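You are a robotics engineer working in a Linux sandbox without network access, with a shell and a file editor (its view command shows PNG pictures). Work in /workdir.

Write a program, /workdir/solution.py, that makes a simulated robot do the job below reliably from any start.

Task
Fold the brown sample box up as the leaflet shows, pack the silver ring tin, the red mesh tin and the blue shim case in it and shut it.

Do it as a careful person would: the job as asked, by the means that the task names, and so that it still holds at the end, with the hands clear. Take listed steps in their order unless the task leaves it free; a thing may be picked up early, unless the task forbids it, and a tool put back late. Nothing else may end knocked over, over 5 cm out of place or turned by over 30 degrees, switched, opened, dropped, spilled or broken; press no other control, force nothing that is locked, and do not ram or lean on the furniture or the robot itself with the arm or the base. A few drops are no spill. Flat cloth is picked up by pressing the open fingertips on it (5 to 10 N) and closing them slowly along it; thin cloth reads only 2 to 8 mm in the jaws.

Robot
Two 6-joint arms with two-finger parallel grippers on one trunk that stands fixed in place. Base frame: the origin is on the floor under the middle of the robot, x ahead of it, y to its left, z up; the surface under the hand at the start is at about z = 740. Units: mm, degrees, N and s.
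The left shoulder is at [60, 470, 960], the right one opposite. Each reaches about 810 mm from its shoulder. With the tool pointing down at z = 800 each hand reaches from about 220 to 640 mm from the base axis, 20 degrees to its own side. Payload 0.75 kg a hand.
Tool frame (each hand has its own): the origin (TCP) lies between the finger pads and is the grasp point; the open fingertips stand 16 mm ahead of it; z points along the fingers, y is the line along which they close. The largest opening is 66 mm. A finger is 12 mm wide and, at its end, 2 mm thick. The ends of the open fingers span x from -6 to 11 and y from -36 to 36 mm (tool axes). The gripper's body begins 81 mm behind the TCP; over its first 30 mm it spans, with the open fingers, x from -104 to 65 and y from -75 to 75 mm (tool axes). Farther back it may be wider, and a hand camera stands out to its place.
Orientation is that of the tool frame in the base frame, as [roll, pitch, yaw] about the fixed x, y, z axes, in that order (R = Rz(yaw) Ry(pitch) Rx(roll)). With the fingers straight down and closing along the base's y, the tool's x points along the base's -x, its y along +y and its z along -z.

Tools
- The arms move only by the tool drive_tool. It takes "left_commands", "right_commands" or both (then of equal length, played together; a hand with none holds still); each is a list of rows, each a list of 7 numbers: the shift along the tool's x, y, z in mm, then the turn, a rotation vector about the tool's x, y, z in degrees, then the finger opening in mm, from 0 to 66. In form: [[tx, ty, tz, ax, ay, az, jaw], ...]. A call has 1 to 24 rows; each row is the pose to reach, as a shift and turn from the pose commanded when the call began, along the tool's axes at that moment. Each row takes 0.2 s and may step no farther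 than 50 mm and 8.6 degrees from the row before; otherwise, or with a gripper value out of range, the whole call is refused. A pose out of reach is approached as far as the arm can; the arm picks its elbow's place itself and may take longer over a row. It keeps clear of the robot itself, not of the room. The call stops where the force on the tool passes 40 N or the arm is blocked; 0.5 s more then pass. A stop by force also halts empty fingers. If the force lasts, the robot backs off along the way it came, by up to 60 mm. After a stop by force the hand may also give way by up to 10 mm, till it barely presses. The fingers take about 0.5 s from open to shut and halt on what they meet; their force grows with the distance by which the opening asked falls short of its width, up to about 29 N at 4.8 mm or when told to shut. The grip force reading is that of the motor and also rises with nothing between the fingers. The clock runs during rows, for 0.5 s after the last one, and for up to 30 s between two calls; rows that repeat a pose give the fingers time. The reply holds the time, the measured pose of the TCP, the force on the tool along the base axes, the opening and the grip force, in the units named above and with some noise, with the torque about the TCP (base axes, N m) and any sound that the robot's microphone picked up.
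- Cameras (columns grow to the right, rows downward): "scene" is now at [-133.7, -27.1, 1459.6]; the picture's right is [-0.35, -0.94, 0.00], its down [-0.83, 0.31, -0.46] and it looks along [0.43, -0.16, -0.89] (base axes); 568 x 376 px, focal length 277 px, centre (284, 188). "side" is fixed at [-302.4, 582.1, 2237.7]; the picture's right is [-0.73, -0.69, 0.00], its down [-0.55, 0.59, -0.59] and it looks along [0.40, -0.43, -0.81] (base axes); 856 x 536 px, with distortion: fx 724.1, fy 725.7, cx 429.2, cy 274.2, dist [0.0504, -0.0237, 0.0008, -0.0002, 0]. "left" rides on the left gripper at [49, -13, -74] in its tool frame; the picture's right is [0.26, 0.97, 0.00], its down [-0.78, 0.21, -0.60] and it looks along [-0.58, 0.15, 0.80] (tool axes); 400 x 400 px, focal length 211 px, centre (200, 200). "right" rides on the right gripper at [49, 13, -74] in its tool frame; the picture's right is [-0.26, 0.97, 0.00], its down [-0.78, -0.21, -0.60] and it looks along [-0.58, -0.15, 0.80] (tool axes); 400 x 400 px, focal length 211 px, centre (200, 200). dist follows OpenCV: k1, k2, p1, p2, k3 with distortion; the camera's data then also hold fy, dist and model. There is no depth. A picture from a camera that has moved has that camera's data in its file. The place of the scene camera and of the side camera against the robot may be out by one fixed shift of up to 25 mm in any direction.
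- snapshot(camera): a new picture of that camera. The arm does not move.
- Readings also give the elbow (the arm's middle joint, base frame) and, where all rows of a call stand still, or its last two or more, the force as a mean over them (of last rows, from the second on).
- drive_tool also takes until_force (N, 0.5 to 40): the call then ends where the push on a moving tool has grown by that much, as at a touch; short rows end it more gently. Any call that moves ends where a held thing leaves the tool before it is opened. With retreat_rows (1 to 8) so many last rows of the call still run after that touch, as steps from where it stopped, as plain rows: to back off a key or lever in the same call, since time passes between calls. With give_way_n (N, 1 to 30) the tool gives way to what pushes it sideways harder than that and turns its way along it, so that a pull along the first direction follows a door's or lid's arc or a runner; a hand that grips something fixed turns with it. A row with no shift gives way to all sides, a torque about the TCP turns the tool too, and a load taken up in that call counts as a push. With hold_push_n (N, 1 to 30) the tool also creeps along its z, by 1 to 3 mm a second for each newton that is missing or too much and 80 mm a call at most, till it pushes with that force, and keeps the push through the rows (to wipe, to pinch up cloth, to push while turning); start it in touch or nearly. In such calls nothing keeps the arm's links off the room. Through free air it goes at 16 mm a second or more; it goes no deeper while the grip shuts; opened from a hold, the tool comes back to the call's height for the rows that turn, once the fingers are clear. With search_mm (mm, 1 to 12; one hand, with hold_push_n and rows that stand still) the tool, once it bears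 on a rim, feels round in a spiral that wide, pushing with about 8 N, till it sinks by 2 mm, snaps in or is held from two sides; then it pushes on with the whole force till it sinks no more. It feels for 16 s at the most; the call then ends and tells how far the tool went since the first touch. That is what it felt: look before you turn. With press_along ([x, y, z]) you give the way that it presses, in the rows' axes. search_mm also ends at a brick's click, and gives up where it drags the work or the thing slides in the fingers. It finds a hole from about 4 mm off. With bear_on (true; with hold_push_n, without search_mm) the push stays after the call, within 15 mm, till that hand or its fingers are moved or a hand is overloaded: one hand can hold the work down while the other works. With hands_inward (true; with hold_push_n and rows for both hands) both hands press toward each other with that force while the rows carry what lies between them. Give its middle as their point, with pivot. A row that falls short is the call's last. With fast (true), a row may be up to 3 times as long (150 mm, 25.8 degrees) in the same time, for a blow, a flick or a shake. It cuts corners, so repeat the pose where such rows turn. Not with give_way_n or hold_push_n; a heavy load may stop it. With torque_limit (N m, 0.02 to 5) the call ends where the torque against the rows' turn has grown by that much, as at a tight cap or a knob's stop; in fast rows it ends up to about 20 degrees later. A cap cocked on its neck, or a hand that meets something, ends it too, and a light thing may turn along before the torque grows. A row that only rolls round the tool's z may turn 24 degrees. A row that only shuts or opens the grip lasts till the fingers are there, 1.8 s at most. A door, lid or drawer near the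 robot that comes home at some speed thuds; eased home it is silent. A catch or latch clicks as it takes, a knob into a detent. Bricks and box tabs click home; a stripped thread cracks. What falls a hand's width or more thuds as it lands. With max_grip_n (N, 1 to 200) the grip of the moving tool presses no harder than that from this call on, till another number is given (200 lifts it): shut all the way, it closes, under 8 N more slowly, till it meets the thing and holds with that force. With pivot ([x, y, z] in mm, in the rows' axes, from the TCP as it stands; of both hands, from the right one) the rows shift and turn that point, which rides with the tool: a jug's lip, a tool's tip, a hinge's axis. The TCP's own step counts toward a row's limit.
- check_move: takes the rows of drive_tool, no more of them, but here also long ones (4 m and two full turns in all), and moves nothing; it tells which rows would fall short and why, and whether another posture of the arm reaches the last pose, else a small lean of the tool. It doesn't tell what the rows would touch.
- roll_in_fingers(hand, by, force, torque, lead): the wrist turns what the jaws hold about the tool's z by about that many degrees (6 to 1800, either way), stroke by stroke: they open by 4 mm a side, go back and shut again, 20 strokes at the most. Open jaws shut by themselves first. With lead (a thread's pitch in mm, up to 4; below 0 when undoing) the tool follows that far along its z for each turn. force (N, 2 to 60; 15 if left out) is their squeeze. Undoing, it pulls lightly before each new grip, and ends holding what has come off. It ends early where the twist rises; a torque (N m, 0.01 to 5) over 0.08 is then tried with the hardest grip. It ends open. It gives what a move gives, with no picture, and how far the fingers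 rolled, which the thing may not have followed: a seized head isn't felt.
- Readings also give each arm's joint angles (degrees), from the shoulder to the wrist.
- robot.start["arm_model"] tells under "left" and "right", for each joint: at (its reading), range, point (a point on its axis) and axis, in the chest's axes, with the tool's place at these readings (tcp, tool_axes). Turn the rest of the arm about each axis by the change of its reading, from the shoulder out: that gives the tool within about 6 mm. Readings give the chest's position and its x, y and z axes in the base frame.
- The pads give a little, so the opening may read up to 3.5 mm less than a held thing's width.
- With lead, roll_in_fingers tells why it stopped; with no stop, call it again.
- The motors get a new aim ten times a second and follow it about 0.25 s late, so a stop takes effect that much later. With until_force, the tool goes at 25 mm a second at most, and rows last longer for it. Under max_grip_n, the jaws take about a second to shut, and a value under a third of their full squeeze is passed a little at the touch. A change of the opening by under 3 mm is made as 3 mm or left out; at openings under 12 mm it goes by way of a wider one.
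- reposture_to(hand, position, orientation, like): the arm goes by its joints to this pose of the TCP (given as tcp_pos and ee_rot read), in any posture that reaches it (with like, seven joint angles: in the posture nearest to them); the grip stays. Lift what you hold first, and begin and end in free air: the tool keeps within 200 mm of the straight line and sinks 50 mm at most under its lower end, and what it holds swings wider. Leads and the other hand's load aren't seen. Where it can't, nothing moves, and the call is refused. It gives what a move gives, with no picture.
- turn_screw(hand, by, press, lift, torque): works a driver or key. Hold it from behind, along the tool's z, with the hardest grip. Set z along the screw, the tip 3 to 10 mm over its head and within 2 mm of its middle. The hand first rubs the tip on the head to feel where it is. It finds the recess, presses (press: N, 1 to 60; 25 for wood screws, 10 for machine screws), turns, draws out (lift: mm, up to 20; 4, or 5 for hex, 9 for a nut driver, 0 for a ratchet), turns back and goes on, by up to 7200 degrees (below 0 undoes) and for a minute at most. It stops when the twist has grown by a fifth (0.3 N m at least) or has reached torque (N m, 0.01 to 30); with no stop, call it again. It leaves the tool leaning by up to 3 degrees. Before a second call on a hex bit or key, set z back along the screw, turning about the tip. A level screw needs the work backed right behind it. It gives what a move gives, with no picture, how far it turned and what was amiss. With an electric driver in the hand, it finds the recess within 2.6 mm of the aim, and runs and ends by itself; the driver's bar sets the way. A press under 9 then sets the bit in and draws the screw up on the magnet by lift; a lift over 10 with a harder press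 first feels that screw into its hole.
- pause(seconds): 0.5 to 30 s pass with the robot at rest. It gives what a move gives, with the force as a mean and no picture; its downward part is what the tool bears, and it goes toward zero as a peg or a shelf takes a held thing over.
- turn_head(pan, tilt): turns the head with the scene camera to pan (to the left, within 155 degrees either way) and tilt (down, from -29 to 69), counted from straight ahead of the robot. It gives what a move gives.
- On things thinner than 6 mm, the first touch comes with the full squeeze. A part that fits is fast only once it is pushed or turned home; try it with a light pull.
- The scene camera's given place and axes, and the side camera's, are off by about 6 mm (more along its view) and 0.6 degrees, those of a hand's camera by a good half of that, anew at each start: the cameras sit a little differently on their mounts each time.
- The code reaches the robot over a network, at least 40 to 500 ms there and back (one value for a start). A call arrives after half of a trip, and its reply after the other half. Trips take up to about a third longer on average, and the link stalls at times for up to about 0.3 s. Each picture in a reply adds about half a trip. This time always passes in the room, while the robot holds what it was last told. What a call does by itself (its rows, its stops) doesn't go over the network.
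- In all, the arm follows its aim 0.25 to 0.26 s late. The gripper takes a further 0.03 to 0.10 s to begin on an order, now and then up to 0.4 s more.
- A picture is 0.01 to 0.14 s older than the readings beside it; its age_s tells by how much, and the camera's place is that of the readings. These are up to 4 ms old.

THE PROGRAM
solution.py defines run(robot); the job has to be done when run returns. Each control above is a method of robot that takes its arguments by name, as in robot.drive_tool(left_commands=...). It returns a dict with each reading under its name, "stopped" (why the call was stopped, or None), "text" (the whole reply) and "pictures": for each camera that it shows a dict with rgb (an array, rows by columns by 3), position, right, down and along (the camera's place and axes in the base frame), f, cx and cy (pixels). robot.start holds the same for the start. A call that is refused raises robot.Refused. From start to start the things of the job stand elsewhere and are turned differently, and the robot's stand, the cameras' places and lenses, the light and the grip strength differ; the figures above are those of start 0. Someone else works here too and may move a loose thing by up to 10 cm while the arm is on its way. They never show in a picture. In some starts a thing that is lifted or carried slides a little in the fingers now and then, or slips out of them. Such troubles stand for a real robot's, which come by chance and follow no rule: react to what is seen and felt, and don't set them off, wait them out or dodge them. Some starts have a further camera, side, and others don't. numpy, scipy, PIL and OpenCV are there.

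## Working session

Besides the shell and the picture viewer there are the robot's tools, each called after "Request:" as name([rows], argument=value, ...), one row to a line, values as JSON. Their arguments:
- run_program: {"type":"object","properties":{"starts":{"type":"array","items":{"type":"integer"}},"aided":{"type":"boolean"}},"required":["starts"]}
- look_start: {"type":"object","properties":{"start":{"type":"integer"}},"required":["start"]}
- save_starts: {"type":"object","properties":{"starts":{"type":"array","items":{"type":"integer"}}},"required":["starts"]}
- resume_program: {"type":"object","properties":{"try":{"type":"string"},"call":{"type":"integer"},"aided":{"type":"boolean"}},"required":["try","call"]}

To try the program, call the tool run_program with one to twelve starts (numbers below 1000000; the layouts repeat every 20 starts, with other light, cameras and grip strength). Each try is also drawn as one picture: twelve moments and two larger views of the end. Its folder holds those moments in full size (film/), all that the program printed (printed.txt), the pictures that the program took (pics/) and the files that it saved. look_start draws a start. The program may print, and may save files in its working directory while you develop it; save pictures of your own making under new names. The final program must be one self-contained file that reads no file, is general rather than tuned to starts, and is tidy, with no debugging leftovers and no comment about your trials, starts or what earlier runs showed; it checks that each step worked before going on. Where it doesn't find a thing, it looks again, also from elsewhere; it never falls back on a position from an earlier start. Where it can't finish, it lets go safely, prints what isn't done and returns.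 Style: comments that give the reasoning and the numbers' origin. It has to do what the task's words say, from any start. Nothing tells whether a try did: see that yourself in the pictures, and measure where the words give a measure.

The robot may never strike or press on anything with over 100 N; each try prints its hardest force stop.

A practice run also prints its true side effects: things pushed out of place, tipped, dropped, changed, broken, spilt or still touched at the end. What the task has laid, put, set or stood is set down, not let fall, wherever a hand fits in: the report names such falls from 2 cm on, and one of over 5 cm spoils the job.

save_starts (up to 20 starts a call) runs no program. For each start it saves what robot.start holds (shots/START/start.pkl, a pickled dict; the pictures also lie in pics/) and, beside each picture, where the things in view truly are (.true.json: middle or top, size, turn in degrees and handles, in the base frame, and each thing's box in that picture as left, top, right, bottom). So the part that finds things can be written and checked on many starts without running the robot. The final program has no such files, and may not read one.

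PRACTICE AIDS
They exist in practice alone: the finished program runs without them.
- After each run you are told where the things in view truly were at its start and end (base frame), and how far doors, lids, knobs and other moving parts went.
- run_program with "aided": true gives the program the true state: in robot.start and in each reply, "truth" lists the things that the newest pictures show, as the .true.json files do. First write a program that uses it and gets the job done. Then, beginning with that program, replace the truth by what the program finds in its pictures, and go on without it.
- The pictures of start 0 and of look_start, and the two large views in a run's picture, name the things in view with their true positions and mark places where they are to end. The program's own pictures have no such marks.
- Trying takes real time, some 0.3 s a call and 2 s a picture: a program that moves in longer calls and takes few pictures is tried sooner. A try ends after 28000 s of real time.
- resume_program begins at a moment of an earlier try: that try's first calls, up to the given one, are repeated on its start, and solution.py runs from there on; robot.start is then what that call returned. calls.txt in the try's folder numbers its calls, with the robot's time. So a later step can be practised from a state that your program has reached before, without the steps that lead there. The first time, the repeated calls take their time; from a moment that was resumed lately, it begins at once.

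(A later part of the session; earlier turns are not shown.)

View /workdir/pics/m1.png

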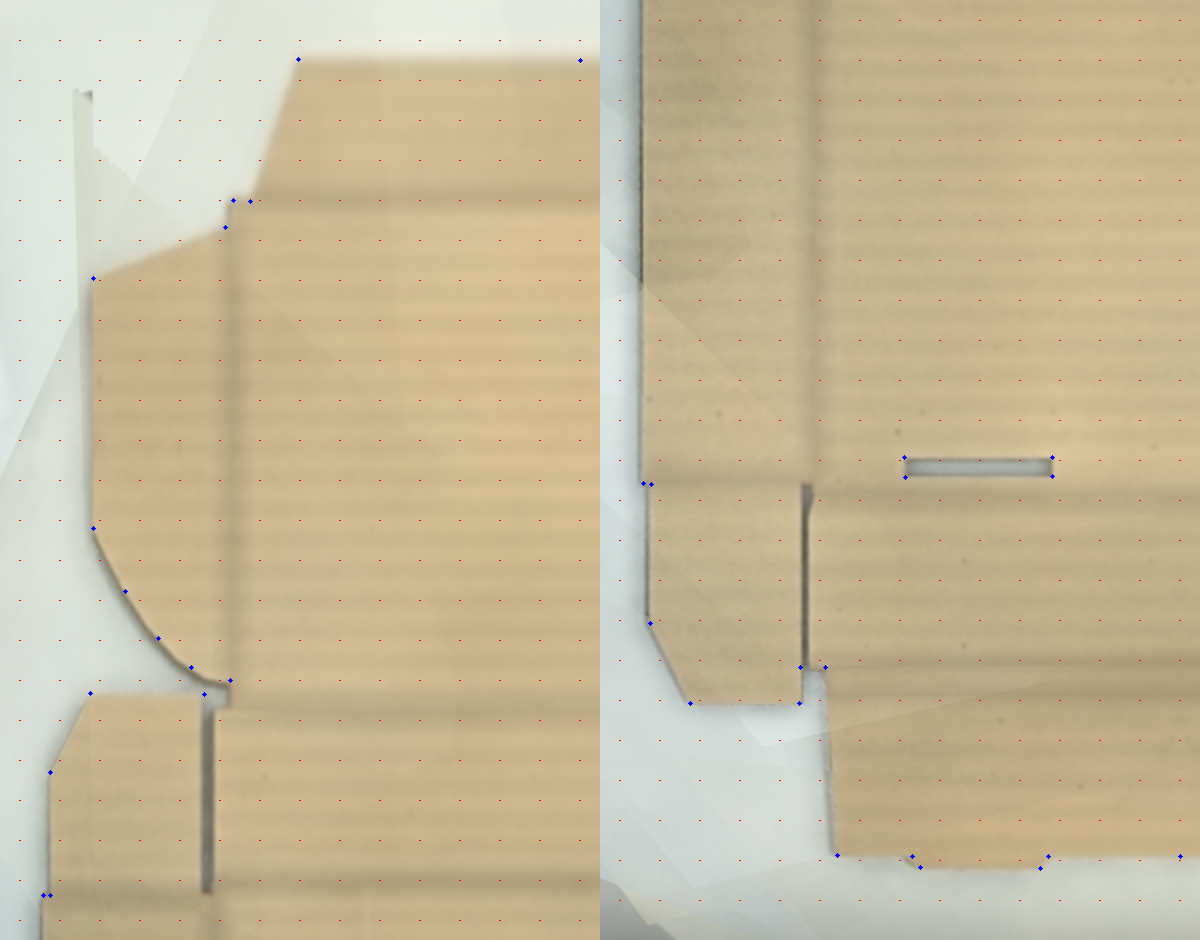

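```bash
cd /workdir; ls; cat dev/xlib.py; ls runs; ls dev
```

```text
dev
geo0.py
mont.py
pics
runs
shots
solution.py
start0
import numpy as np, pickle, os, json, builtins
LOGF=[None]
def print(*a):
    builtins.print(*a,file=open('log.txt','a') if os.path.exists('.link') else None)
from scipy.spatial.transform import Rotation as Rot
np.set_printoptions(precision=1,suppress=True,linewidth=200)
def rpy(a): return Rot.from_euler('xyz',a,degrees=True).as_matrix()
def rot(ax,deg):
    v={'x':[1,0,0],'y':[0,1,0],'z':[0,0,1]}[ax] if isinstance(ax,str) else ax
    v=np.array(v,float)
    return Rot.from_rotvec(v/np.linalg.norm(v)*np.radians(deg)).as_matrix()
D=rpy([180,0,180])
def V(*a): return np.array(a,float)
class Rig:
    def __init__(s,robot,state=None):
        s.r=robot;s.last=robot.start;s.n=0;s.log=[]
        s.cmd={h:[V(*robot.start[h+'_tcp_pos']),rpy(robot.start[h+'_ee_rot']),66.] for h in('left','right')}
        if state: s.cmd,s.n=pickle.load(open(state,'rb'))
    def call(s,name,**kw):
        r=getattr(s.r,name)(**kw);s.n+=1
        if 'left_tcp_pos' in r: s.last=r
        return r
    def save(s):
        pickle.dump((s.cmd,s.n),open(f'state{s.n}.pkl','wb'));print('saved',s.n)
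    def pos(s,h): return V(*s.last[h+'_tcp_pos'])
    def ori(s,h): return rpy(s.last[h+'_ee_rot'])
    def force(s,h): return V(*s.last[h+'_wrist_force'])
    def expand(s,h,wps,step,ang):
        p0,R0,j0=s.cmd[h];out=[]
        for w in wps:
            p=p0 if w[0] is None else V(*w[0]);R=R0 if len(w)<2 or w[1] is None else w[1];j=j0 if len(w)<3 or w[2] is None else w[2]
            rv=Rot.from_matrix(R0.T@R).as_rotvec()
            n=int(max(np.linalg.norm(p-p0)/step,np.degrees(np.linalg.norm(rv))/ang))+1
            for k in range(1,n+1): out.append((p0+(p-p0)*k/n,R0@Rot.from_rotvec(rv*k/n).as_matrix(),j))
            p0,R0,j0=p,R,j
        return out
    def move(s,left=None,right=None,step=30,ang=8,**kw):
        P={h:s.expand(h,w,step,ang) for h,w in(('left',left),('right',right)) if w}
        n=max(map(len,P.values()))
        for h in P: P[h]+= [P[h][-1]]*(n-len(P[h]))
        for i in range(0,n,24):
            a={}
            for h in P:
                for p,R,j in P[h][i:i+24]:
                    q,d=ik(h,p,R)
                    assert d<592 and q[1]<68 and q[2]<176 and q[4]<124 and abs(q[5])<173,(h,p,q,d)
            for h in P:
                p0,R0,_=s.cmd[h]
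                a[h+'_commands']=[[float(x) for x in [*(R0.T@(p-p0)),*Rot.from_matrix(R0.T@R).as_rotvec(degrees=True),j]] for p,R,j in P[h][i:i+24]]
            r=s.call('drive_tool',**a,**kw)
            for h in P: s.cmd[h]=list(P[h][i:i+24][-1])
            extra=[l for l in r['text'].split('\n') if not l.startswith(('time_s','left_','right_','chest','head pan','left joints','right joints','truth'))]
            extra=[e[:110] for e in extra if not e.startswith('stops so')]
            if extra: print('  !!',s.n,extra)
            s.log.append((s.n,{h:list(v) for h,v in s.cmd.items()},{k:v for k,v in r.items() if k not in('text','pictures')}));pickle.dump(s.log,open('log.pkl','wb'))
            if r['stopped']:
                for h in P: s.cmd[h]=[s.pos(h),s.ori(h),s.cmd[h][2]]
                break
        return r
    def go(s,h,p=None,R=None,j=None,**kw): return s.move(**{h:[(p,R,j)]},**kw)
    def snap(s,c,tag=''):
        r=s.call('snapshot',camera=c)
        rec={k:v for k,v in {**s.last,**r}.items() if k not in('text',)};rec['cmd']={h:list(v) for h,v in s.cmd.items()};rec['tag']=tag;rec['cam']=c
        pickle.dump(rec,open(f'snap{s.n:03d}.pkl','wb'))
        s.last={**s.last,'truth':r.get('truth',[])}
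        return r
    def show(s,h,tag=''):
        print(f'[{s.n}] {tag} {h} cmd',s.cmd[h][0],'pos',s.pos(h),'err',s.pos(h)-s.cmd[h][0],'F',s.force(h),'jaw',s.last[h+'_opening'],s.last[h+'_grip_force'])
    def truth(s):
        return {t['name'].replace('brown sample box ',''):t for t in s.last.get('truth',[])}
    def angles(s,tag=''):
        T=s.truth();b=T.get('brown sample box')
        print(f'[{s.n}] {tag}',b and (b['centre'],b['yaw'],b['tilt']),{''.join(w[0] for w in n.split()) if n!='lid' else 'lid':t['now'] for n,t in T.items() if 'now' in t and abs(t['now'])>0.5})
SH={'left':V(60,470,960),'right':V(60,-470,960)}
def ik(h,p,R):
    """joint angles (unmirrored): yaw, shoulder, elbow, roll, pitch, roll ; wrist distance"""
    w=np.asarray(p)-199.8*R[:,2]-SH[h]
    az=np.arctan2(w[1],w[0]);r=np.hypot(w[0],w[1]);d=np.hypot(r,w[2]);A,B=305.9,300.
    dd=min(d,A+B-1e-6)
    el=np.arctan2(w[2],r);a=np.arccos((A*A+dd*dd-B*B)/(2*A*dd));b=np.arccos((B*B+dd*dd-A*A)/(2*B*dd))
    j2=90-np.degrees(el+a)-11.31;slope=np.degrees(b-el);j3=slope+90-j2
    F=rot('z',np.degrees(az))@rot('y',slope)
    z=F.T@R[:,2];j5=np.degrees(np.arccos(np.clip(z[0],-1,1)));j4=np.degrees(np.arctan2(z[1],-z[2]))
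    G=F@rot('x',j4)@rot('y',j5);x=G.T@R[:,0]
    j6=np.degrees(np.arctan2(x[1],-x[2]))
    return V(np.degrees(az),j2,j3,j4,j5,j6),d
def ray(c,px):
    px=np.asarray(px,float);x=(px[...,0]-c['cx'])/c['f'];y=(px[...,1]-c['cy'])/c.get('fy',c['f'])
    if c.get('dist') is not None:
        import cv2
        q=cv2.undistortPoints(np.stack([x,y],-1).reshape(-1,1,2),np.eye(3),np.array(c['dist'])).reshape(px.shape);x,y=q[...,0],q[...,1]
    return x[...,None]*V(*c['right'])+y[...,None]*V(*c['down'])+V(*c['along'])
def onz(c,px,z):
    d=ray(c,px);o=V(*c['position']);return o+d*((z-o[2])/d[...,2])[...,None]
def tri(obs):
    A=np.zeros((3,3));b=np.zeros(3)
    for c,px in obs:
        d=ray(c,px);d/=np.linalg.norm(d);M=np.eye(3)-np.outer(d,d);A+=M;b+=M@V(*c['position'])
    return np.linalg.solve(A,b)
def proj(c,P):
    P=np.asarray(P,float)-V(*c['position']);z=P@V(*c['along']);x=P@V(*c['right'])/z;y=P@V(*c['down'])/z
    if c.get('dist') is not None:
        k=c['dist'];r2=x*x+y*y;g=1+k[0]*r2+k[1]*r2*r2;x=x*g;y=y*g
    return np.stack([x*c['f']+c['cx'],y*c.get('fy',c['f'])+c['cy']],-1)

def fk(h,q):
    """pose, and each joint's (point, axis)"""
    R1=rot('z',q[0]);a=np.radians(q[1]+11.31);S=SH[h]
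    E=S+R1@V(305.9*np.sin(a),0,305.9*np.cos(a));F=R1@rot('y',q[1]+q[2]-90);Wr=E+300*F[:,0]
    F4=F@rot('x',q[3]);G=F4@rot('y',q[4]);z=G[:,0];x=G@rot('x',q[5])@V(0,0,-1)
    R=np.stack([x,np.cross(z,x),z],1)
    return Wr+199.8*z,R,[(S,V(0,0,1)),(S,R1[:,1]),(E,R1[:,1]),(Wr,F[:,0]),(Wr,F4[:,1]),(Wr,z)]
def jac(h,q,pt=None):
    p,R,js=fk(h,q);p=p if pt is None else pt
    return np.array([np.r_[np.cross(a,p-o)/1000,a] for o,a in js]).T
KP=V(43,265,227,78,37,10.4);FR=V(.24,.62,.46,.2,.08,.21)
def sag(h,q):
    p,R,js=fk(h,q);E=js[2][0];Wr=js[3][0];S=js[0][0];t=np.zeros(6)
    for c,m,k in [(S+.7*(E-S),.8,1),(E+.55*(Wr-E),.73,2),(Wr+120*R[:,2],.85,5)]:
        for j,(o,a) in enumerate(js[:k+1]): t[j]+=np.cross((c-o)/1000,[0,0,-9.81*m])@a
    return t*V(0,.147,.157,.3,.3,0)
class Rig2(Rig):
    """waypoints (p,R,jaw,F): p is where the tool point s.pt[h] is to be; F the force it is to exert"""
    def __init__(s,robot,state=None):
        super().__init__(robot);s.des={};s.dir={h:np.zeros(6) for h in SH};s.q={};s.pt={h:V(0,0,16) for h in SH}
        if state: s.cmd,s.n,s.des,s.dir,s.q,s.pt=pickle.load(open(state,'rb'))
    def save(s):
        pickle.dump((s.cmd,s.n,s.des,s.dir,s.q,s.pt),open(f'state{s.n}.pkl','wb'));print('saved',s.n)
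    def sync(s,h,p,R=D):
        s.call('reposture_to',hand=h,position=list(map(float,p)),orientation=list(Rot.from_matrix(R).as_euler('xyz',degrees=True)))
        s.cmd[h]=[V(*p),R,s.cmd[h][2]];s.q[h]=ik(h,p,R)[0];s.des[h]=[V(*p)+R@s.pt[h],R,s.cmd[h][2],V(0,0,0)]
    def point(s,h,pt):
        s.des[h][0]=s.des[h][0]+s.des[h][1]@(V(*pt)-s.pt[h]);s.pt[h]=V(*pt)
    def tip(s,h): return s.pos(h)+s.ori(h)@s.pt[h]
    def rows(s,h,wps,step,ang):
        out=[]
        for w in wps:
            p0,R0,j0,F0=s.des[h];w=list(w)+[None]*(4-len(w))
            p,R,j,F=[o if n is None else n for o,n in zip(s.des[h],w)];p=V(*p);F=V(*F)
            rv=Rot.from_matrix(R0.T@R).as_rotvec()
            n=int(max(np.linalg.norm(p-p0)/step,np.degrees(np.linalg.norm(rv))/ang,np.linalg.norm(F-F0)/4))+1
            for k in range(1,n+1):
                pk=p0+(p-p0)*k/n;Rk=R0@Rot.from_rotvec(rv*k/n).as_matrix();Fk=F0+(F-F0)*k/n
                q,d=ik(h,pk-Rk@s.pt[h],Rk)
                assert d<592 and q[1]<68 and q[2]<176 and 6<q[4]<124 and abs(q[5])<173,(h,pk,q,d)
                s.dir[h]=np.clip(s.dir[h]+(q-s.q[h])/.15,-1,1);s.q[h]=q
                qc=q-sag(h,q)+FR*s.dir[h]+np.degrees(jac(h,q,pk)[:3].T@Fk/KP)
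                out.append((*fk(h,qc)[:2],j))
            s.des[h]=[p,R,j,F]
        return out
    def expand(s,h,wps,step,ang): return s.rows(h,wps,step,min(ang,7))
    def go(s,h,p=None,R=None,j=None,F=None,**kw): return s.move(**{h:[(p,R,j,F)]},**kw)
    def show(s,h,tag=''):
        f=getattr(s,'loc',lambda p:p);r=getattr(s,'rloc',lambda p:p)
        print(f'[{s.n}] {tag} {h[0]} tip',f(s.tip(h)),'err',r(s.tip(h)-s.des[h][0]),'F',r(s.force(h)),'jaw',s.last[h+'_opening'],s.ang())
    def ang(s):
        T=s.truth();b=T.get('brown sample box')
        if not b: return ''
        return f"{b['centre']} {b['yaw']} {b['tilt']} "+' '.join((''.join(w[0] for w in n.split()) if n!='lid' else 'lid')+'=%.0f'%t['now'] for n,t in sorted(T.items()) if 'now' in t and abs(t['now'])>0.5)
    def touch(s,h,dz=2.5,lim=30):
        z0=s.des[h][0].copy();f0=None
        for k in range(1,int(lim/dz)):
            s.go(h,z0-V(0,0,dz*k));e=s.tip(h)[2]-s.des[h][0][2]
            f0=e if f0 is None else f0
            if e-f0>2.2: break
        z=s.tip(h)[2];s.des[h][0]=s.tip(h);print('touch',h,round(z,1));return z
002_start0
003_start14
004_start14
005_start14
006_start0
007_start13
008_start0
009_start0
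010_start0
011_start0
012_start0
__pycache__
ba.py
ba007.pkl
fit007.pkl
outline.py
sag.py
xlib.py
```

```bash
cd /workdir; cat solution.py; cat dev/outline.py; cat dev/ba.py
```

```text
import sys; sys.path.insert(0,'/workdir/dev')
from xlib import *
def run(robot):
    g=Rig2(robot,'/workdir/runs/011_start0/state53.pkl')
    B=rot('z',13.6);o=V(334,-136,740);W=lambda *p:o+B@V(*p);g.loc=lambda p:B.T@(p-o);g.rloc=lambda p:B.T@p
    g.snap('scene')
    zr=4.2;dv=6
    def arc(a,r=30): return W(0,-91.5+dv-r*np.cos(np.radians(a)),zr+r*np.sin(np.radians(a)))
    def back(a):
        g.move(right=[(arc(b),) for b in range(a,29,-10)]);g.show('right',f'back')
        g.call('pause',seconds=3);print(g.ang())
        g.call('pause',seconds=20);print(g.ang())
    back(70)
    for a,t in ((140,0),(140,10),(140,30),(160,0),(160,10),(175,10),(175,30)):
        g.move(right=[(arc(b),) for b in range(30,a+1,5)]);g.show('right',f'at {a} {t}')
        if t: g.call('pause',seconds=t);g.show('right','held')
        back(a)
    g.save()
import sys;sys.path.insert(0,'/workdir/dev')
from xlib import *
import cv2,glob
from scipy.optimize import least_squares
from scipy.ndimage import map_coordinates as mc
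half=[(-161,0),(-161,33),(-164,35),(-164,65),(-161,67),(-161,89),(-119,89),(-119.5,94),(-120,122),(-104,133),(-66,133),(-66,134.7),(66,134.7),(66,133),(100,133),(114.5,122),(114.5,94),(113.5,88),(118,100),(130,111),(150,119),(220,119),(236,88),(240,84),(275,72),(275,0)]
def full(half): 
    h=np.array(half,float);return np.vstack([h[1:-1],(h*[1,-1])[-2:0:-1]])
def samples(poly,sp=4,m=3):
    P=[];N=[];I=[]
    for i,(a,b) in enumerate(zip(poly,np.roll(poly,-1,0))):
        L=np.linalg.norm(b-a)
        if L<8: continue
        t=(b-a)/L
        for s in np.linspace(m,L-m,int((L-2*m)/sp)+1): P.append(a+t*s);N.append([-t[1],t[0]]);I.append(i)
    return np.array(P),np.array(N),np.array(I)
def camd(c,x):
    R=np.stack([c['right'],c['down'],c['along']],1);R=Rot.from_rotvec(np.radians(x[3:])).as_matrix()@R
    return {**c,'position':c['position']+x[:3],'right':R[:,0],'down':R[:,1],'along':R[:,2]}
def fit(c,B,o,poly):
    im=c['rgb'].astype(float);ch=(im[...,0]-im[...,2])/(im.sum(2)+30);br=im.sum(2)/3
    P,N,I=samples(poly);P3=np.c_[P,0*P[:,0]]@B.T+o;N3=np.c_[N,0*P[:,0]]@B.T
    P3[:,2]=np.where(((c['position']-P3)*N3).sum(1)>0,740,743)
    x=np.zeros(6)
    for rng in (25,14,8,4,3):
        k=camd(c,x);q=proj(k,P3);t=proj(k,P3+np.cross(N3,[0,0,1])*.1)-q;n=np.c_[t[:,1],-t[:,0]];n/=np.linalg.norm(n,axis=1)[:,None]
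        n*=np.sign(((proj(k,P3+N3*.1)-q)*n).sum(1))[:,None]
        s=np.arange(-rng-3,rng+3.01,.5);S=q[:,None]+s[None,:,None]*n[:,None]
        C=mc(ch,[S[...,1],S[...,0]],order=1,cval=np.nan);Bv=mc(br,[S[...,1],S[...,0]],order=1,cval=np.nan)
        g=C[:,2:-10]+C[:,4:-8]-C[:,8:-4]-C[:,10:-2];g[~(Bv[:,12:]>110)|~(Bv[:,:-12]>80)]=0;g=np.nan_to_num(g)
        j=g.argmax(1);ok=(g.max(1)>.08)&(j>0)&(j<g.shape[1]-1)&((P3-k['position'])@k['along']>20)
        jj=np.clip(j,1,g.shape[1]-2);a,b,d=[g[np.arange(len(j)),jj+e] for e in(-1,0,1)]
        off=s[6:-6][jj]+.25*(a-d)/np.minimum(a-2*b+d,-1e-6);T=q+off[:,None]*n
        if ok.sum()<20: return None
        f=lambda x:np.r_[((proj(camd(c,x),P3[ok])-T[ok])*n[ok]).sum(1),x[:3]/10,x[3:]/3]
        x=least_squares(f,x,loss='cauchy',f_scale=max(rng/5,.7)).x
    return x,ok.sum(),np.median(abs(f(x)[:-6]))
if __name__=='__main__':
    B=rot('z',-5.3);o=V(374,-135,740);poly=full(half)
    U,Vv=np.meshgrid(np.arange(290,-180,-.25),np.arange(145,-145,-.25),indexing='ij')
    acc=0;wt=0;res={}
    for f in sorted(glob.glob('/workdir/runs/007*/snap*.pkl'))[:32]:
        r=pickle.load(open(f,'rb'));c=r['pictures'][r['cam']];z=fit(c,B,o,poly)
        if z is None: print(f,'none');continue
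        x,n,e=z;print(f[-7:-4],r['cam'],x,n,round(e,2));res[f]=z
        if n<60 or e>.7: continue
        k=camd(c,x);P=np.stack([U,Vv,0*U+3],-1)@B.T+o;q=proj(k,P).astype('f4')
        im=cv2.remap(c['rgb'],q[...,0],q[...,1],cv2.INTER_CUBIC).astype('f4')
        dark=cv2.morphologyEx((c['rgb'].max(2)<85).astype('u1'),cv2.MORPH_OPEN,np.ones((5,5)));good=cv2.erode(1-dark,np.ones((13,13)),borderValue=0).astype('f4')
        d=P-k['position'];w=cv2.remap(good,q[...,0],q[...,1],1)*(abs(d[...,2])/(d**2).sum(-1)**1.5*1e4)**3*(d@k['along']>0)
        acc=acc+im*w[...,None];wt=wt+w
    acc=acc+acc[:,::-1];wt=wt+wt[:,::-1]
    im=(acc/(wt[...,None]+1e-12)).clip(0,255).astype('u1')[:,:600].copy()
    for u in range(-170,290,10):
        for v in range(0,150,10): im[int((290-u)*4),int((145-v)*4)-1:int((145-v)*4)+1]=(255,0,0)
    cv2.polylines(im,[np.c_[(145-poly[:,1])*4,(290-poly[:,0])*4].astype('i4')],True,(0,0,255),1)
    im=np.hstack([im[:940],im[940:]])
    cv2.imwrite('/workdir/pics/m1.png',cv2.resize(im[...,::-1],None,fx=1.5,fy=1.5));pickle.dump(res,open('/workdir/dev/fit007.pkl','wb'))
import sys;sys.path.insert(0,'/workdir/dev')
from outline import *
from scipy.sparse import lil_matrix
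half=np.array([(-159,0),(-159,33),(-162,35),(-162,65),(-159,67),(-159,88),(-112,89),(-112,93),(-120,93.5),(-120,122),(-104,133),(-66,133),(-66,134.7),(66,134.7),(66,133),(100,133),(114.5,122),(114.5,94),(117,88),(121,98),(128,107),(138,114),(152,119),(220,119),(233,88),(240,87),(240,84),(275,72),(275,0)],float)
slot=np.array([(-66,33),(-66,68),(-58,68),(-58,33)],float)[::-1]
creases=[((u,-80),(u,80)) for u in(-69,69.2,112.3,240.1)]+[((-60,v),(60,v)) for v in(91.5,-91.5)]+[((125,v),(225,v)) for v in(87,-87)]+[((u,97*s),(u,130*s)) for u in(-65.7,65.7) for s in(1,-1)]
def edges(X):
    h=X[:len(half)];s=X[len(half):];E=[]
    for i in range(len(h)-1):
        a,b=h[i],h[i+1]
        if i==0: a=b*[1,0]
        if i==len(h)-2: b=a*[1,0]
        E+=[(a,b),(b*[1,-1],a*[1,-1])]
    for a,b in zip(s,np.roll(s,-1,0)): E+=[(a,b),(b*[1,-1],a*[1,-1])]
    return np.array(E)
X0=np.vstack([half,slot]);E0=edges(X0)
EI=[];EF=[]
for i,(a,b) in enumerate(E0):
    L=np.linalg.norm(b-a)
    if L>7:
        for s in np.linspace(2.5,L-2.5,int((L-5)/3)+1): EI.append(i);EF.append(s/L)
EI=np.array(EI);EF=np.array(EF)[:,None]
def pts(X):
    E=edges(X);a,b=E[EI,0],E[EI,1];t=(b-a)/np.linalg.norm(b-a,axis=1)[:,None];return a+(b-a)*EF,np.c_[-t[:,1],t[:,0]]
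CP=[];CN=[]
for a,b in np.array(creases,float):
    L=np.linalg.norm(b-a);t=(b-a)/L
    for s in np.arange(0,L,4): CP.append(a+t*s);CN.append([-t[1],t[0]])
CP=np.array(CP);CN=np.array(CN)
def measure(c,k,B,o,X,rng):
    im=c['rgb'].astype(float);ch=(im[...,0]-im[...,2])/(im.sum(2)+30);br=im.sum(2)/3
    P,N=pts(X);P3=np.c_[P,0*P[:,0]]@B.T+o;N3=np.c_[N,0*P[:,0]]@B.T
    Z=np.where(((k['position']-P3)*N3).sum(1)>0,0,3);P3[:,2]+=Z
    def nrm(P3,N3):
        q=proj(k,P3);t=proj(k,P3+np.cross(N3,[0,0,1])*.1)-q;n=np.c_[t[:,1],-t[:,0]];n/=np.linalg.norm(n,axis=1)[:,None]
        sc=((proj(k,P3+N3*.1)-q)*n).sum(1)*10;return q,n*np.sign(sc)[:,None],abs(sc)
    def peak(g,s):
        j=g.argmax(1);jj=np.clip(j,1,g.shape[1]-2);a,b,d=[g[np.arange(len(j)),jj+e] for e in(-1,0,1)]
        return s[jj]+(s[1]-s[0])*.5*(a-d)/np.minimum(a-2*b+d,-1e-6),np.where(j==jj,b,0)
    q,n,sc=nrm(P3,N3);s=np.arange(-rng-3,rng+3.01,.5);S=q[:,None]+s[None,:,None]*n[:,None]
    C=mc(ch,[S[...,1],S[...,0]],order=1,cval=np.nan);Bv=mc(br,[S[...,1],S[...,0]],order=1,cval=np.nan)
    g=np.nan_to_num(C[:,2:-10]+C[:,4:-8]-C[:,8:-4]-C[:,10:-2]);off,m=peak(g,s[6:-6])
    ok=(m>.08)&(Bv[:,-1]>110)&(Bv[:,0]>90)&((P3-k['position'])@k['along']>20)
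    A=(ok,Z,q+off[:,None]*n,n)
    P3=np.c_[CP,0*CP[:,0]+3]@B.T+o;N3=np.c_[CN,0*CP[:,0]]@B.T;q,n,sc=nrm(P3,N3)
    s=np.arange(-9,9.01,.5);T3=np.cross(N3,[0,0,1]);Bv=0
    for w in(-2,0,2):
        S=proj(k,P3[:,None]+s[None,:,None]*N3[:,None]+w*T3[:,None]);Bv=Bv+mc(br,[S[...,1],S[...,0]],order=1,cval=np.nan)/3
    from scipy.ndimage import gaussian_filter1d as gf
    G=gf(Bv,2,axis=1);g=np.nan_to_num((G[:,:-18]+G[:,18:])/2/G[:,9:-9]-1);off,m=peak(g,s[9:-9])
    ok=(m>.03)&(Bv.min(1)>90)&(sc>.45)&((P3-k['position'])@k['along']>20)
    return A,(ok,proj(k,P3+off[:,None]*N3),n)
if __name__=='__main__':
    old=pickle.load(open('/workdir/dev/fit007.pkl','rb'));B=rot('z',-5.3);o=V(374,-135,740)
    fs=[f for f in old if old[f][1]>110];cs=[]
    for f in fs: r=pickle.load(open(f,'rb'));cs.append(r['pictures'][r['cam']])
    xs=np.array([old[f][0] for f in fs]);X=X0.copy();nX=X.size
    for it,rng in enumerate((6,5,4,3,3)):
        M=[measure(c,camd(c,x),B,o,X,rng) for c,x in zip(cs,xs)]
        def res(z):
            X=z[:nX].reshape(-1,2);P,N=pts(X);out=[(X-X0).ravel()/6]
            for c,x,(A,C) in zip(cs,z[nX:].reshape(-1,6),M):
                k=camd(c,x);ok,Z,T,n=A
                e=((proj(k,np.c_[P,Z][ok]@B.T+o)-T[ok])*n[ok]).sum(1);ok,T,n=C
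                e2=((proj(k,np.c_[CP,0*CP[:,0]+3][ok]@B.T+o)-T[ok])*n[ok]).sum(1)
                out.append(np.r_[e,e2*.7,x[:3]/20,x[3:]/8])
            return out
        z=np.r_[X.ravel(),xs.ravel()];L=[len(a) for a in res(z)];S=lil_matrix((sum(L),len(z)));S[:,:nX]=1;a=L[0]
        for i,l in enumerate(L[1:]): S[a:a+l,nX+6*i:nX+6*i+6]=1;a+=l
        from scipy.optimize._numdiff import approx_derivative as ad
        for _ in range(4):
            f=lambda z:np.concatenate(res(z));e=f(z);J=ad(f,z,sparsity=S,method='2-point').toarray();w=1/(1+(e/.7)**2)
            z=z-np.linalg.solve(J.T@(J*w[:,None]),J.T@(w*e))
        X=z[:nX].reshape(-1,2);xs=z[nX:].reshape(-1,6);print(it,np.median(abs(e)),len(e),sum(m[1][0].sum() for m in M))
    print(X.round(1).tolist());pickle.dump((X,dict(zip(fs,xs))),open('/workdir/dev/ba007.pkl','wb'))
    U,Vv=np.meshgrid(np.arange(290,-180,-.25),np.arange(145,-145,-.25),indexing='ij');acc=wt=0
    for c,x in zip(cs,xs):
        k=camd(c,x);P=np.stack([U,Vv,0*U+3],-1)@B.T+o;q=proj(k,P).astype('f4')
        im=cv2.remap(c['rgb'],q[...,0],q[...,1],cv2.INTER_CUBIC).astype('f4')
        dark=cv2.morphologyEx((c['rgb'].max(2)<85).astype('u1'),cv2.MORPH_OPEN,np.ones((5,5)));good=cv2.erode(1-dark,np.ones((13,13)),borderValue=0).astype('f4')
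        d=P-k['position'];w=cv2.remap(good,q[...,0],q[...,1],1)*(abs(d[...,2])/(d**2).sum(-1)**1.5*1e4)**3*(d@k['along']>0)
        acc=acc+im*w[...,None];wt=wt+w
    acc=acc+acc[:,::-1];wt=wt+wt[:,::-1];im=(acc/(wt[...,None]+1e-12)).clip(0,255).astype('u1')[:,:600].copy()
    for u in range(-170,290,10):
        for v in range(0,150,10): im[int((290-u)*4),int((145-v)*4)-1:int((145-v)*4)+1]=(255,0,0)
    for p in X: cv2.circle(im,(int((145-p[1])*4),int((290-p[0])*4)),2,(0,0,255),-1)
    cv2.imwrite('/workdir/pics/m1.png',np.hstack([im[:940],im[940:]])[...,::-1])
```

View /workdir/start0/pics/000_side.png

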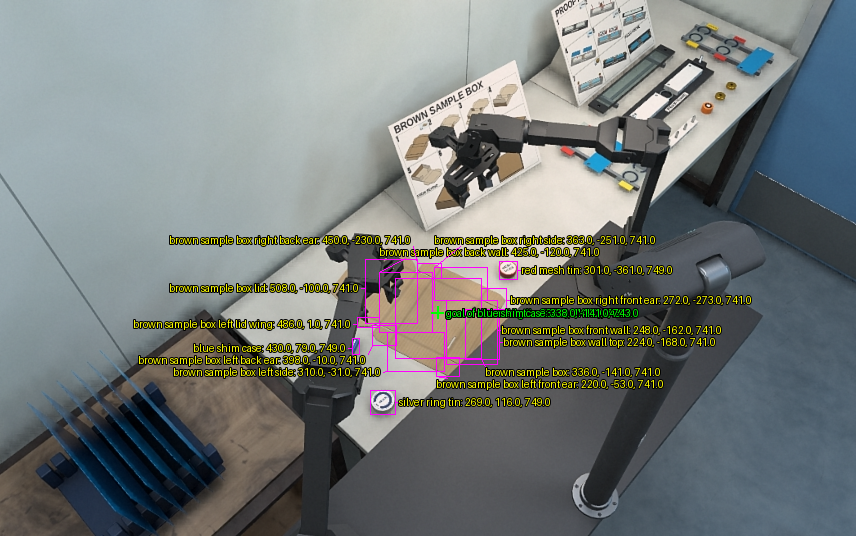

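```bash
cd /workdir; ls -la pics shots/0 shots/0/pics runs/012_start0 | head -70; cat shots/0/pics/*scene.true.json | head -c 5000
```

```text
pics:
total 1316
drwxr-xr-x 2 agent agent   4096 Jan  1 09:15 .
drwxr-xr-x 7 agent agent   4096 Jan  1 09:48 ..
-rw-r--r-- 1 agent agent 696838 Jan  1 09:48 m1.png
-rw-r--r-- 1 agent agent 635355 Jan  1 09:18 m2.png

runs/012_start0:
total 2008
drwxr-xr-x  4 agent agent    4096 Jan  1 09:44 .
drwxr-xr-x 13 agent agent    4096 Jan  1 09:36 ..
-rw-r--r--  1 agent agent    1858 Jan  1  1970 calls.txt
drwxr-xr-x  2 agent agent    4096 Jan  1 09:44 film
-rw-r--r--  1 agent agent 1282855 Jan  1  1970 film.png
-rw-r--r--  1 agent agent   83620 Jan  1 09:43 log.pkl
-rw-r--r--  1 agent agent    3650 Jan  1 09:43 log.txt
drwxr-xr-x  2 agent agent    4096 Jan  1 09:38 pics
-rw-r--r--  1 agent agent       0 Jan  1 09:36 printed.txt
-rw-r--r--  1 agent agent  647390 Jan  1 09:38 snap054.pkl
-rw-r--r--  1 agent agent     846 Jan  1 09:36 solution.py
-rw-r--r--  1 agent agent    1392 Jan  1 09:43 state94.pkl

shots/0:
total 2928
drwxr-xr-x  3 agent agent    4096 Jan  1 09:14 .
drwxr-xr-x 22 agent agent    4096 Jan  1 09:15 ..
drwxr-xr-x  2 agent agent    4096 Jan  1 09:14 pics
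-rw-r--r--  1 agent agent 2982321 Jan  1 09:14 start.pkl

shots/0/pics:
total 1448
drwxr-xr-x 2 agent agent   4096 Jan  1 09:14 .
drwxr-xr-x 3 agent agent   4096 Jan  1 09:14 ..
-rw-r--r-- 1 agent agent    195 Jan  1  1970 000_left.json
-rw-r--r-- 1 agent agent 248060 Jan  1  1970 000_left.png
-rw-r--r-- 1 agent agent   3256 Jan  1  1970 000_left.true.json
-rw-r--r-- 1 agent agent    196 Jan  1  1970 000_right.json
-rw-r--r-- 1 agent agent 239598 Jan  1  1970 000_right.png
-rw-r--r-- 1 agent agent   3280 Jan  1  1970 000_right.true.json
-rw-r--r-- 1 agent agent    197 Jan  1  1970 000_scene.json
-rw-r--r-- 1 agent agent 335107 Jan  1  1970 000_scene.png
-rw-r--r-- 1 agent agent   3443 Jan  1  1970 000_scene.true.json
-rw-r--r-- 1 agent agent    277 Jan  1  1970 000_side.json
-rw-r--r-- 1 agent agent 610654 Jan  1  1970 000_side.png
-rw-r--r-- 1 agent agent   3444 Jan  1  1970 000_side.true.json
{"time_s": 0.0, "things": [{"name": "brown sample box", "centre": [336.0, -141.0, 741.0], "size": [183.0, 138.0, 3.0], "yaw": -76.0, "tilt": 0, "foot_top_z": [740.0, 743.0], "box": [227, 124, 300, 182]}, {"name": "silver ring tin", "centre": [269.0, 116.0, 749.0], "size": [54.0, 54.0, 18.0], "yaw": -93.0, "tilt": 0, "foot_top_z": [740.0, 758.0], "box": [173, 185, 194, 204]}, {"name": "brown sample box inside", "top": [338.0, -141.0, 743.0], "size": [156.0, 101.0], "yaw": -76.0}, {"name": "red mesh tin", "centre": [301.0, -361.0, 749.0], "size": [46.0, 46.0, 18.0], "yaw": -104.0, "tilt": 0, "foot_top_z": [740.0, 758.0], "box": [326, 132, 341, 146]}, {"name": "blue shim case", "centre": [430.0, 79.0, 749.0], "size": [60.0, 40.0, 18.0], "yaw": -66.0, "tilt": 0, "foot_top_z": [740.0, 758.0], "box": [174, 137, 198, 158]}, {"name": "brown sample box left back ear", "centre": [398.0, -10.0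, 741.0], "handles": [[417.0, -15.0, 741.0]], "moves": "turns", "axis": [0.23, -0.97, 0.0], "pivot": [374.0, -15.0, 741.0], "now": 0.0, "shut_open": [90.0, 0.0], "box": [211, 140, 226, 156]}, {"name": "brown sample box left side", "centre": [310.0, -31.0, 741.0], "moves": "turns", "axis": [0.97, 0.23, 0.0], "pivot": [315.0, -52.0, 741.0], "now": 0.0, "shut_open": [90.0, 0.0], "box": [215, 151, 248, 189]}, {"name": "brown sample box left lid wing", "centre": [486.0, 1.0, 741.0], "handles": [[493.0, 14.0, 741.0]], "moves": "turns", "axis": [0.97, 0.23, 0.0], "pivot": [487.0, -15.0, 741.0], "now": 0.0, "shut_open": [90.0, 0.0], "box": [197, 115, 220, 140]}, {"name": "brown sample box left front ear", "centre": [220.0, -53.0, 741.0], "handles": [[201.0, -66.0, 741.0]], "moves": "turns", "axis": [-0.23, 0.97, 0.0], "pivot": [246.0, -46.0, 741.0], "now": -0.0, "shut_open": [90.0, 0.0], "box": [236, 182, 251, 192]}, {"name": "brown sample box back wall", "centre": [425.0, -120.0, 741.0], "moves": "turns", "axis": [0.23, -0.97, 0.0], "pivot": [403.0, -125.0, 741.0], "now": -0.0, "shut_open": [90.0, 0.0], "box": [220, 116, 276, 150]}, {"name": "brown sample box right side", "centre": [363.0, -251.0, 741.0], "moves": "turns", "axis": [-0.97, -0.23, 0.0], "pivot": [358.0, -230.0, 741.0], "now": 0.0, "shut_open": [90.0, 0.0], "box": [277, 119, 311, 153]}, {"name": "brown sample box right back ear", "centre": [450.0, -230.0, 741.0], "handles": [[467.0, -222.0, 741.0]], "moves": "turns", "axis": [0.23, -0.97, 0.0], "pivot": [427.0, -236.0, 741.0], "now": 0.0, "shut_open": [90.0, 0.0], "box": [270, 111, 287, 124]}, {"name": "brown sample box lid", "centre": [508.0, -100.0, 741.0], "moves": "turns", "axis": [0.23, -0.97, 0.0], "pivot": [445.0, -115.0, 741.0], "now": -0.0, "shut_open": [90.0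, 0.0], "box": [204, 93, 268, 140]}, {"name": "brown sample box right front ear", "centre": [272.0, -273.0, 741.0], "handles": [[251.0, -273.0, 741.0]], "moves": "turns", "axis": [-0.23, 0.97, 0.0], "pivot": [299.0, -267.0, 741.0], "now": -0.0, "shut_open": [90.0, 0.0], "box": [301, 147, 319, 165]}, {"name": "brown sample box front wall", "centre": [248.0, -162.0, 741.0], "moves": "turns", "axis": [-0.23, 0.97, 0.0], "pivot": [269.0, -157.0, 741.0], "now": -0.0, "shut_open": [90.0, 0.0], "box": [249, 153, 309, 188]}, {"name": "brown sample box wall top", "centre": [224.0, -168.0, 741.0], "moves": "turns", "axis": [-0.23, 0.97, 0.0], "pivot": [227.0, -167.0, 741.0], "now": -0.0, "shut_open": [90.0, 0.0], "box": [284, 164, 309, 178]}]}
```

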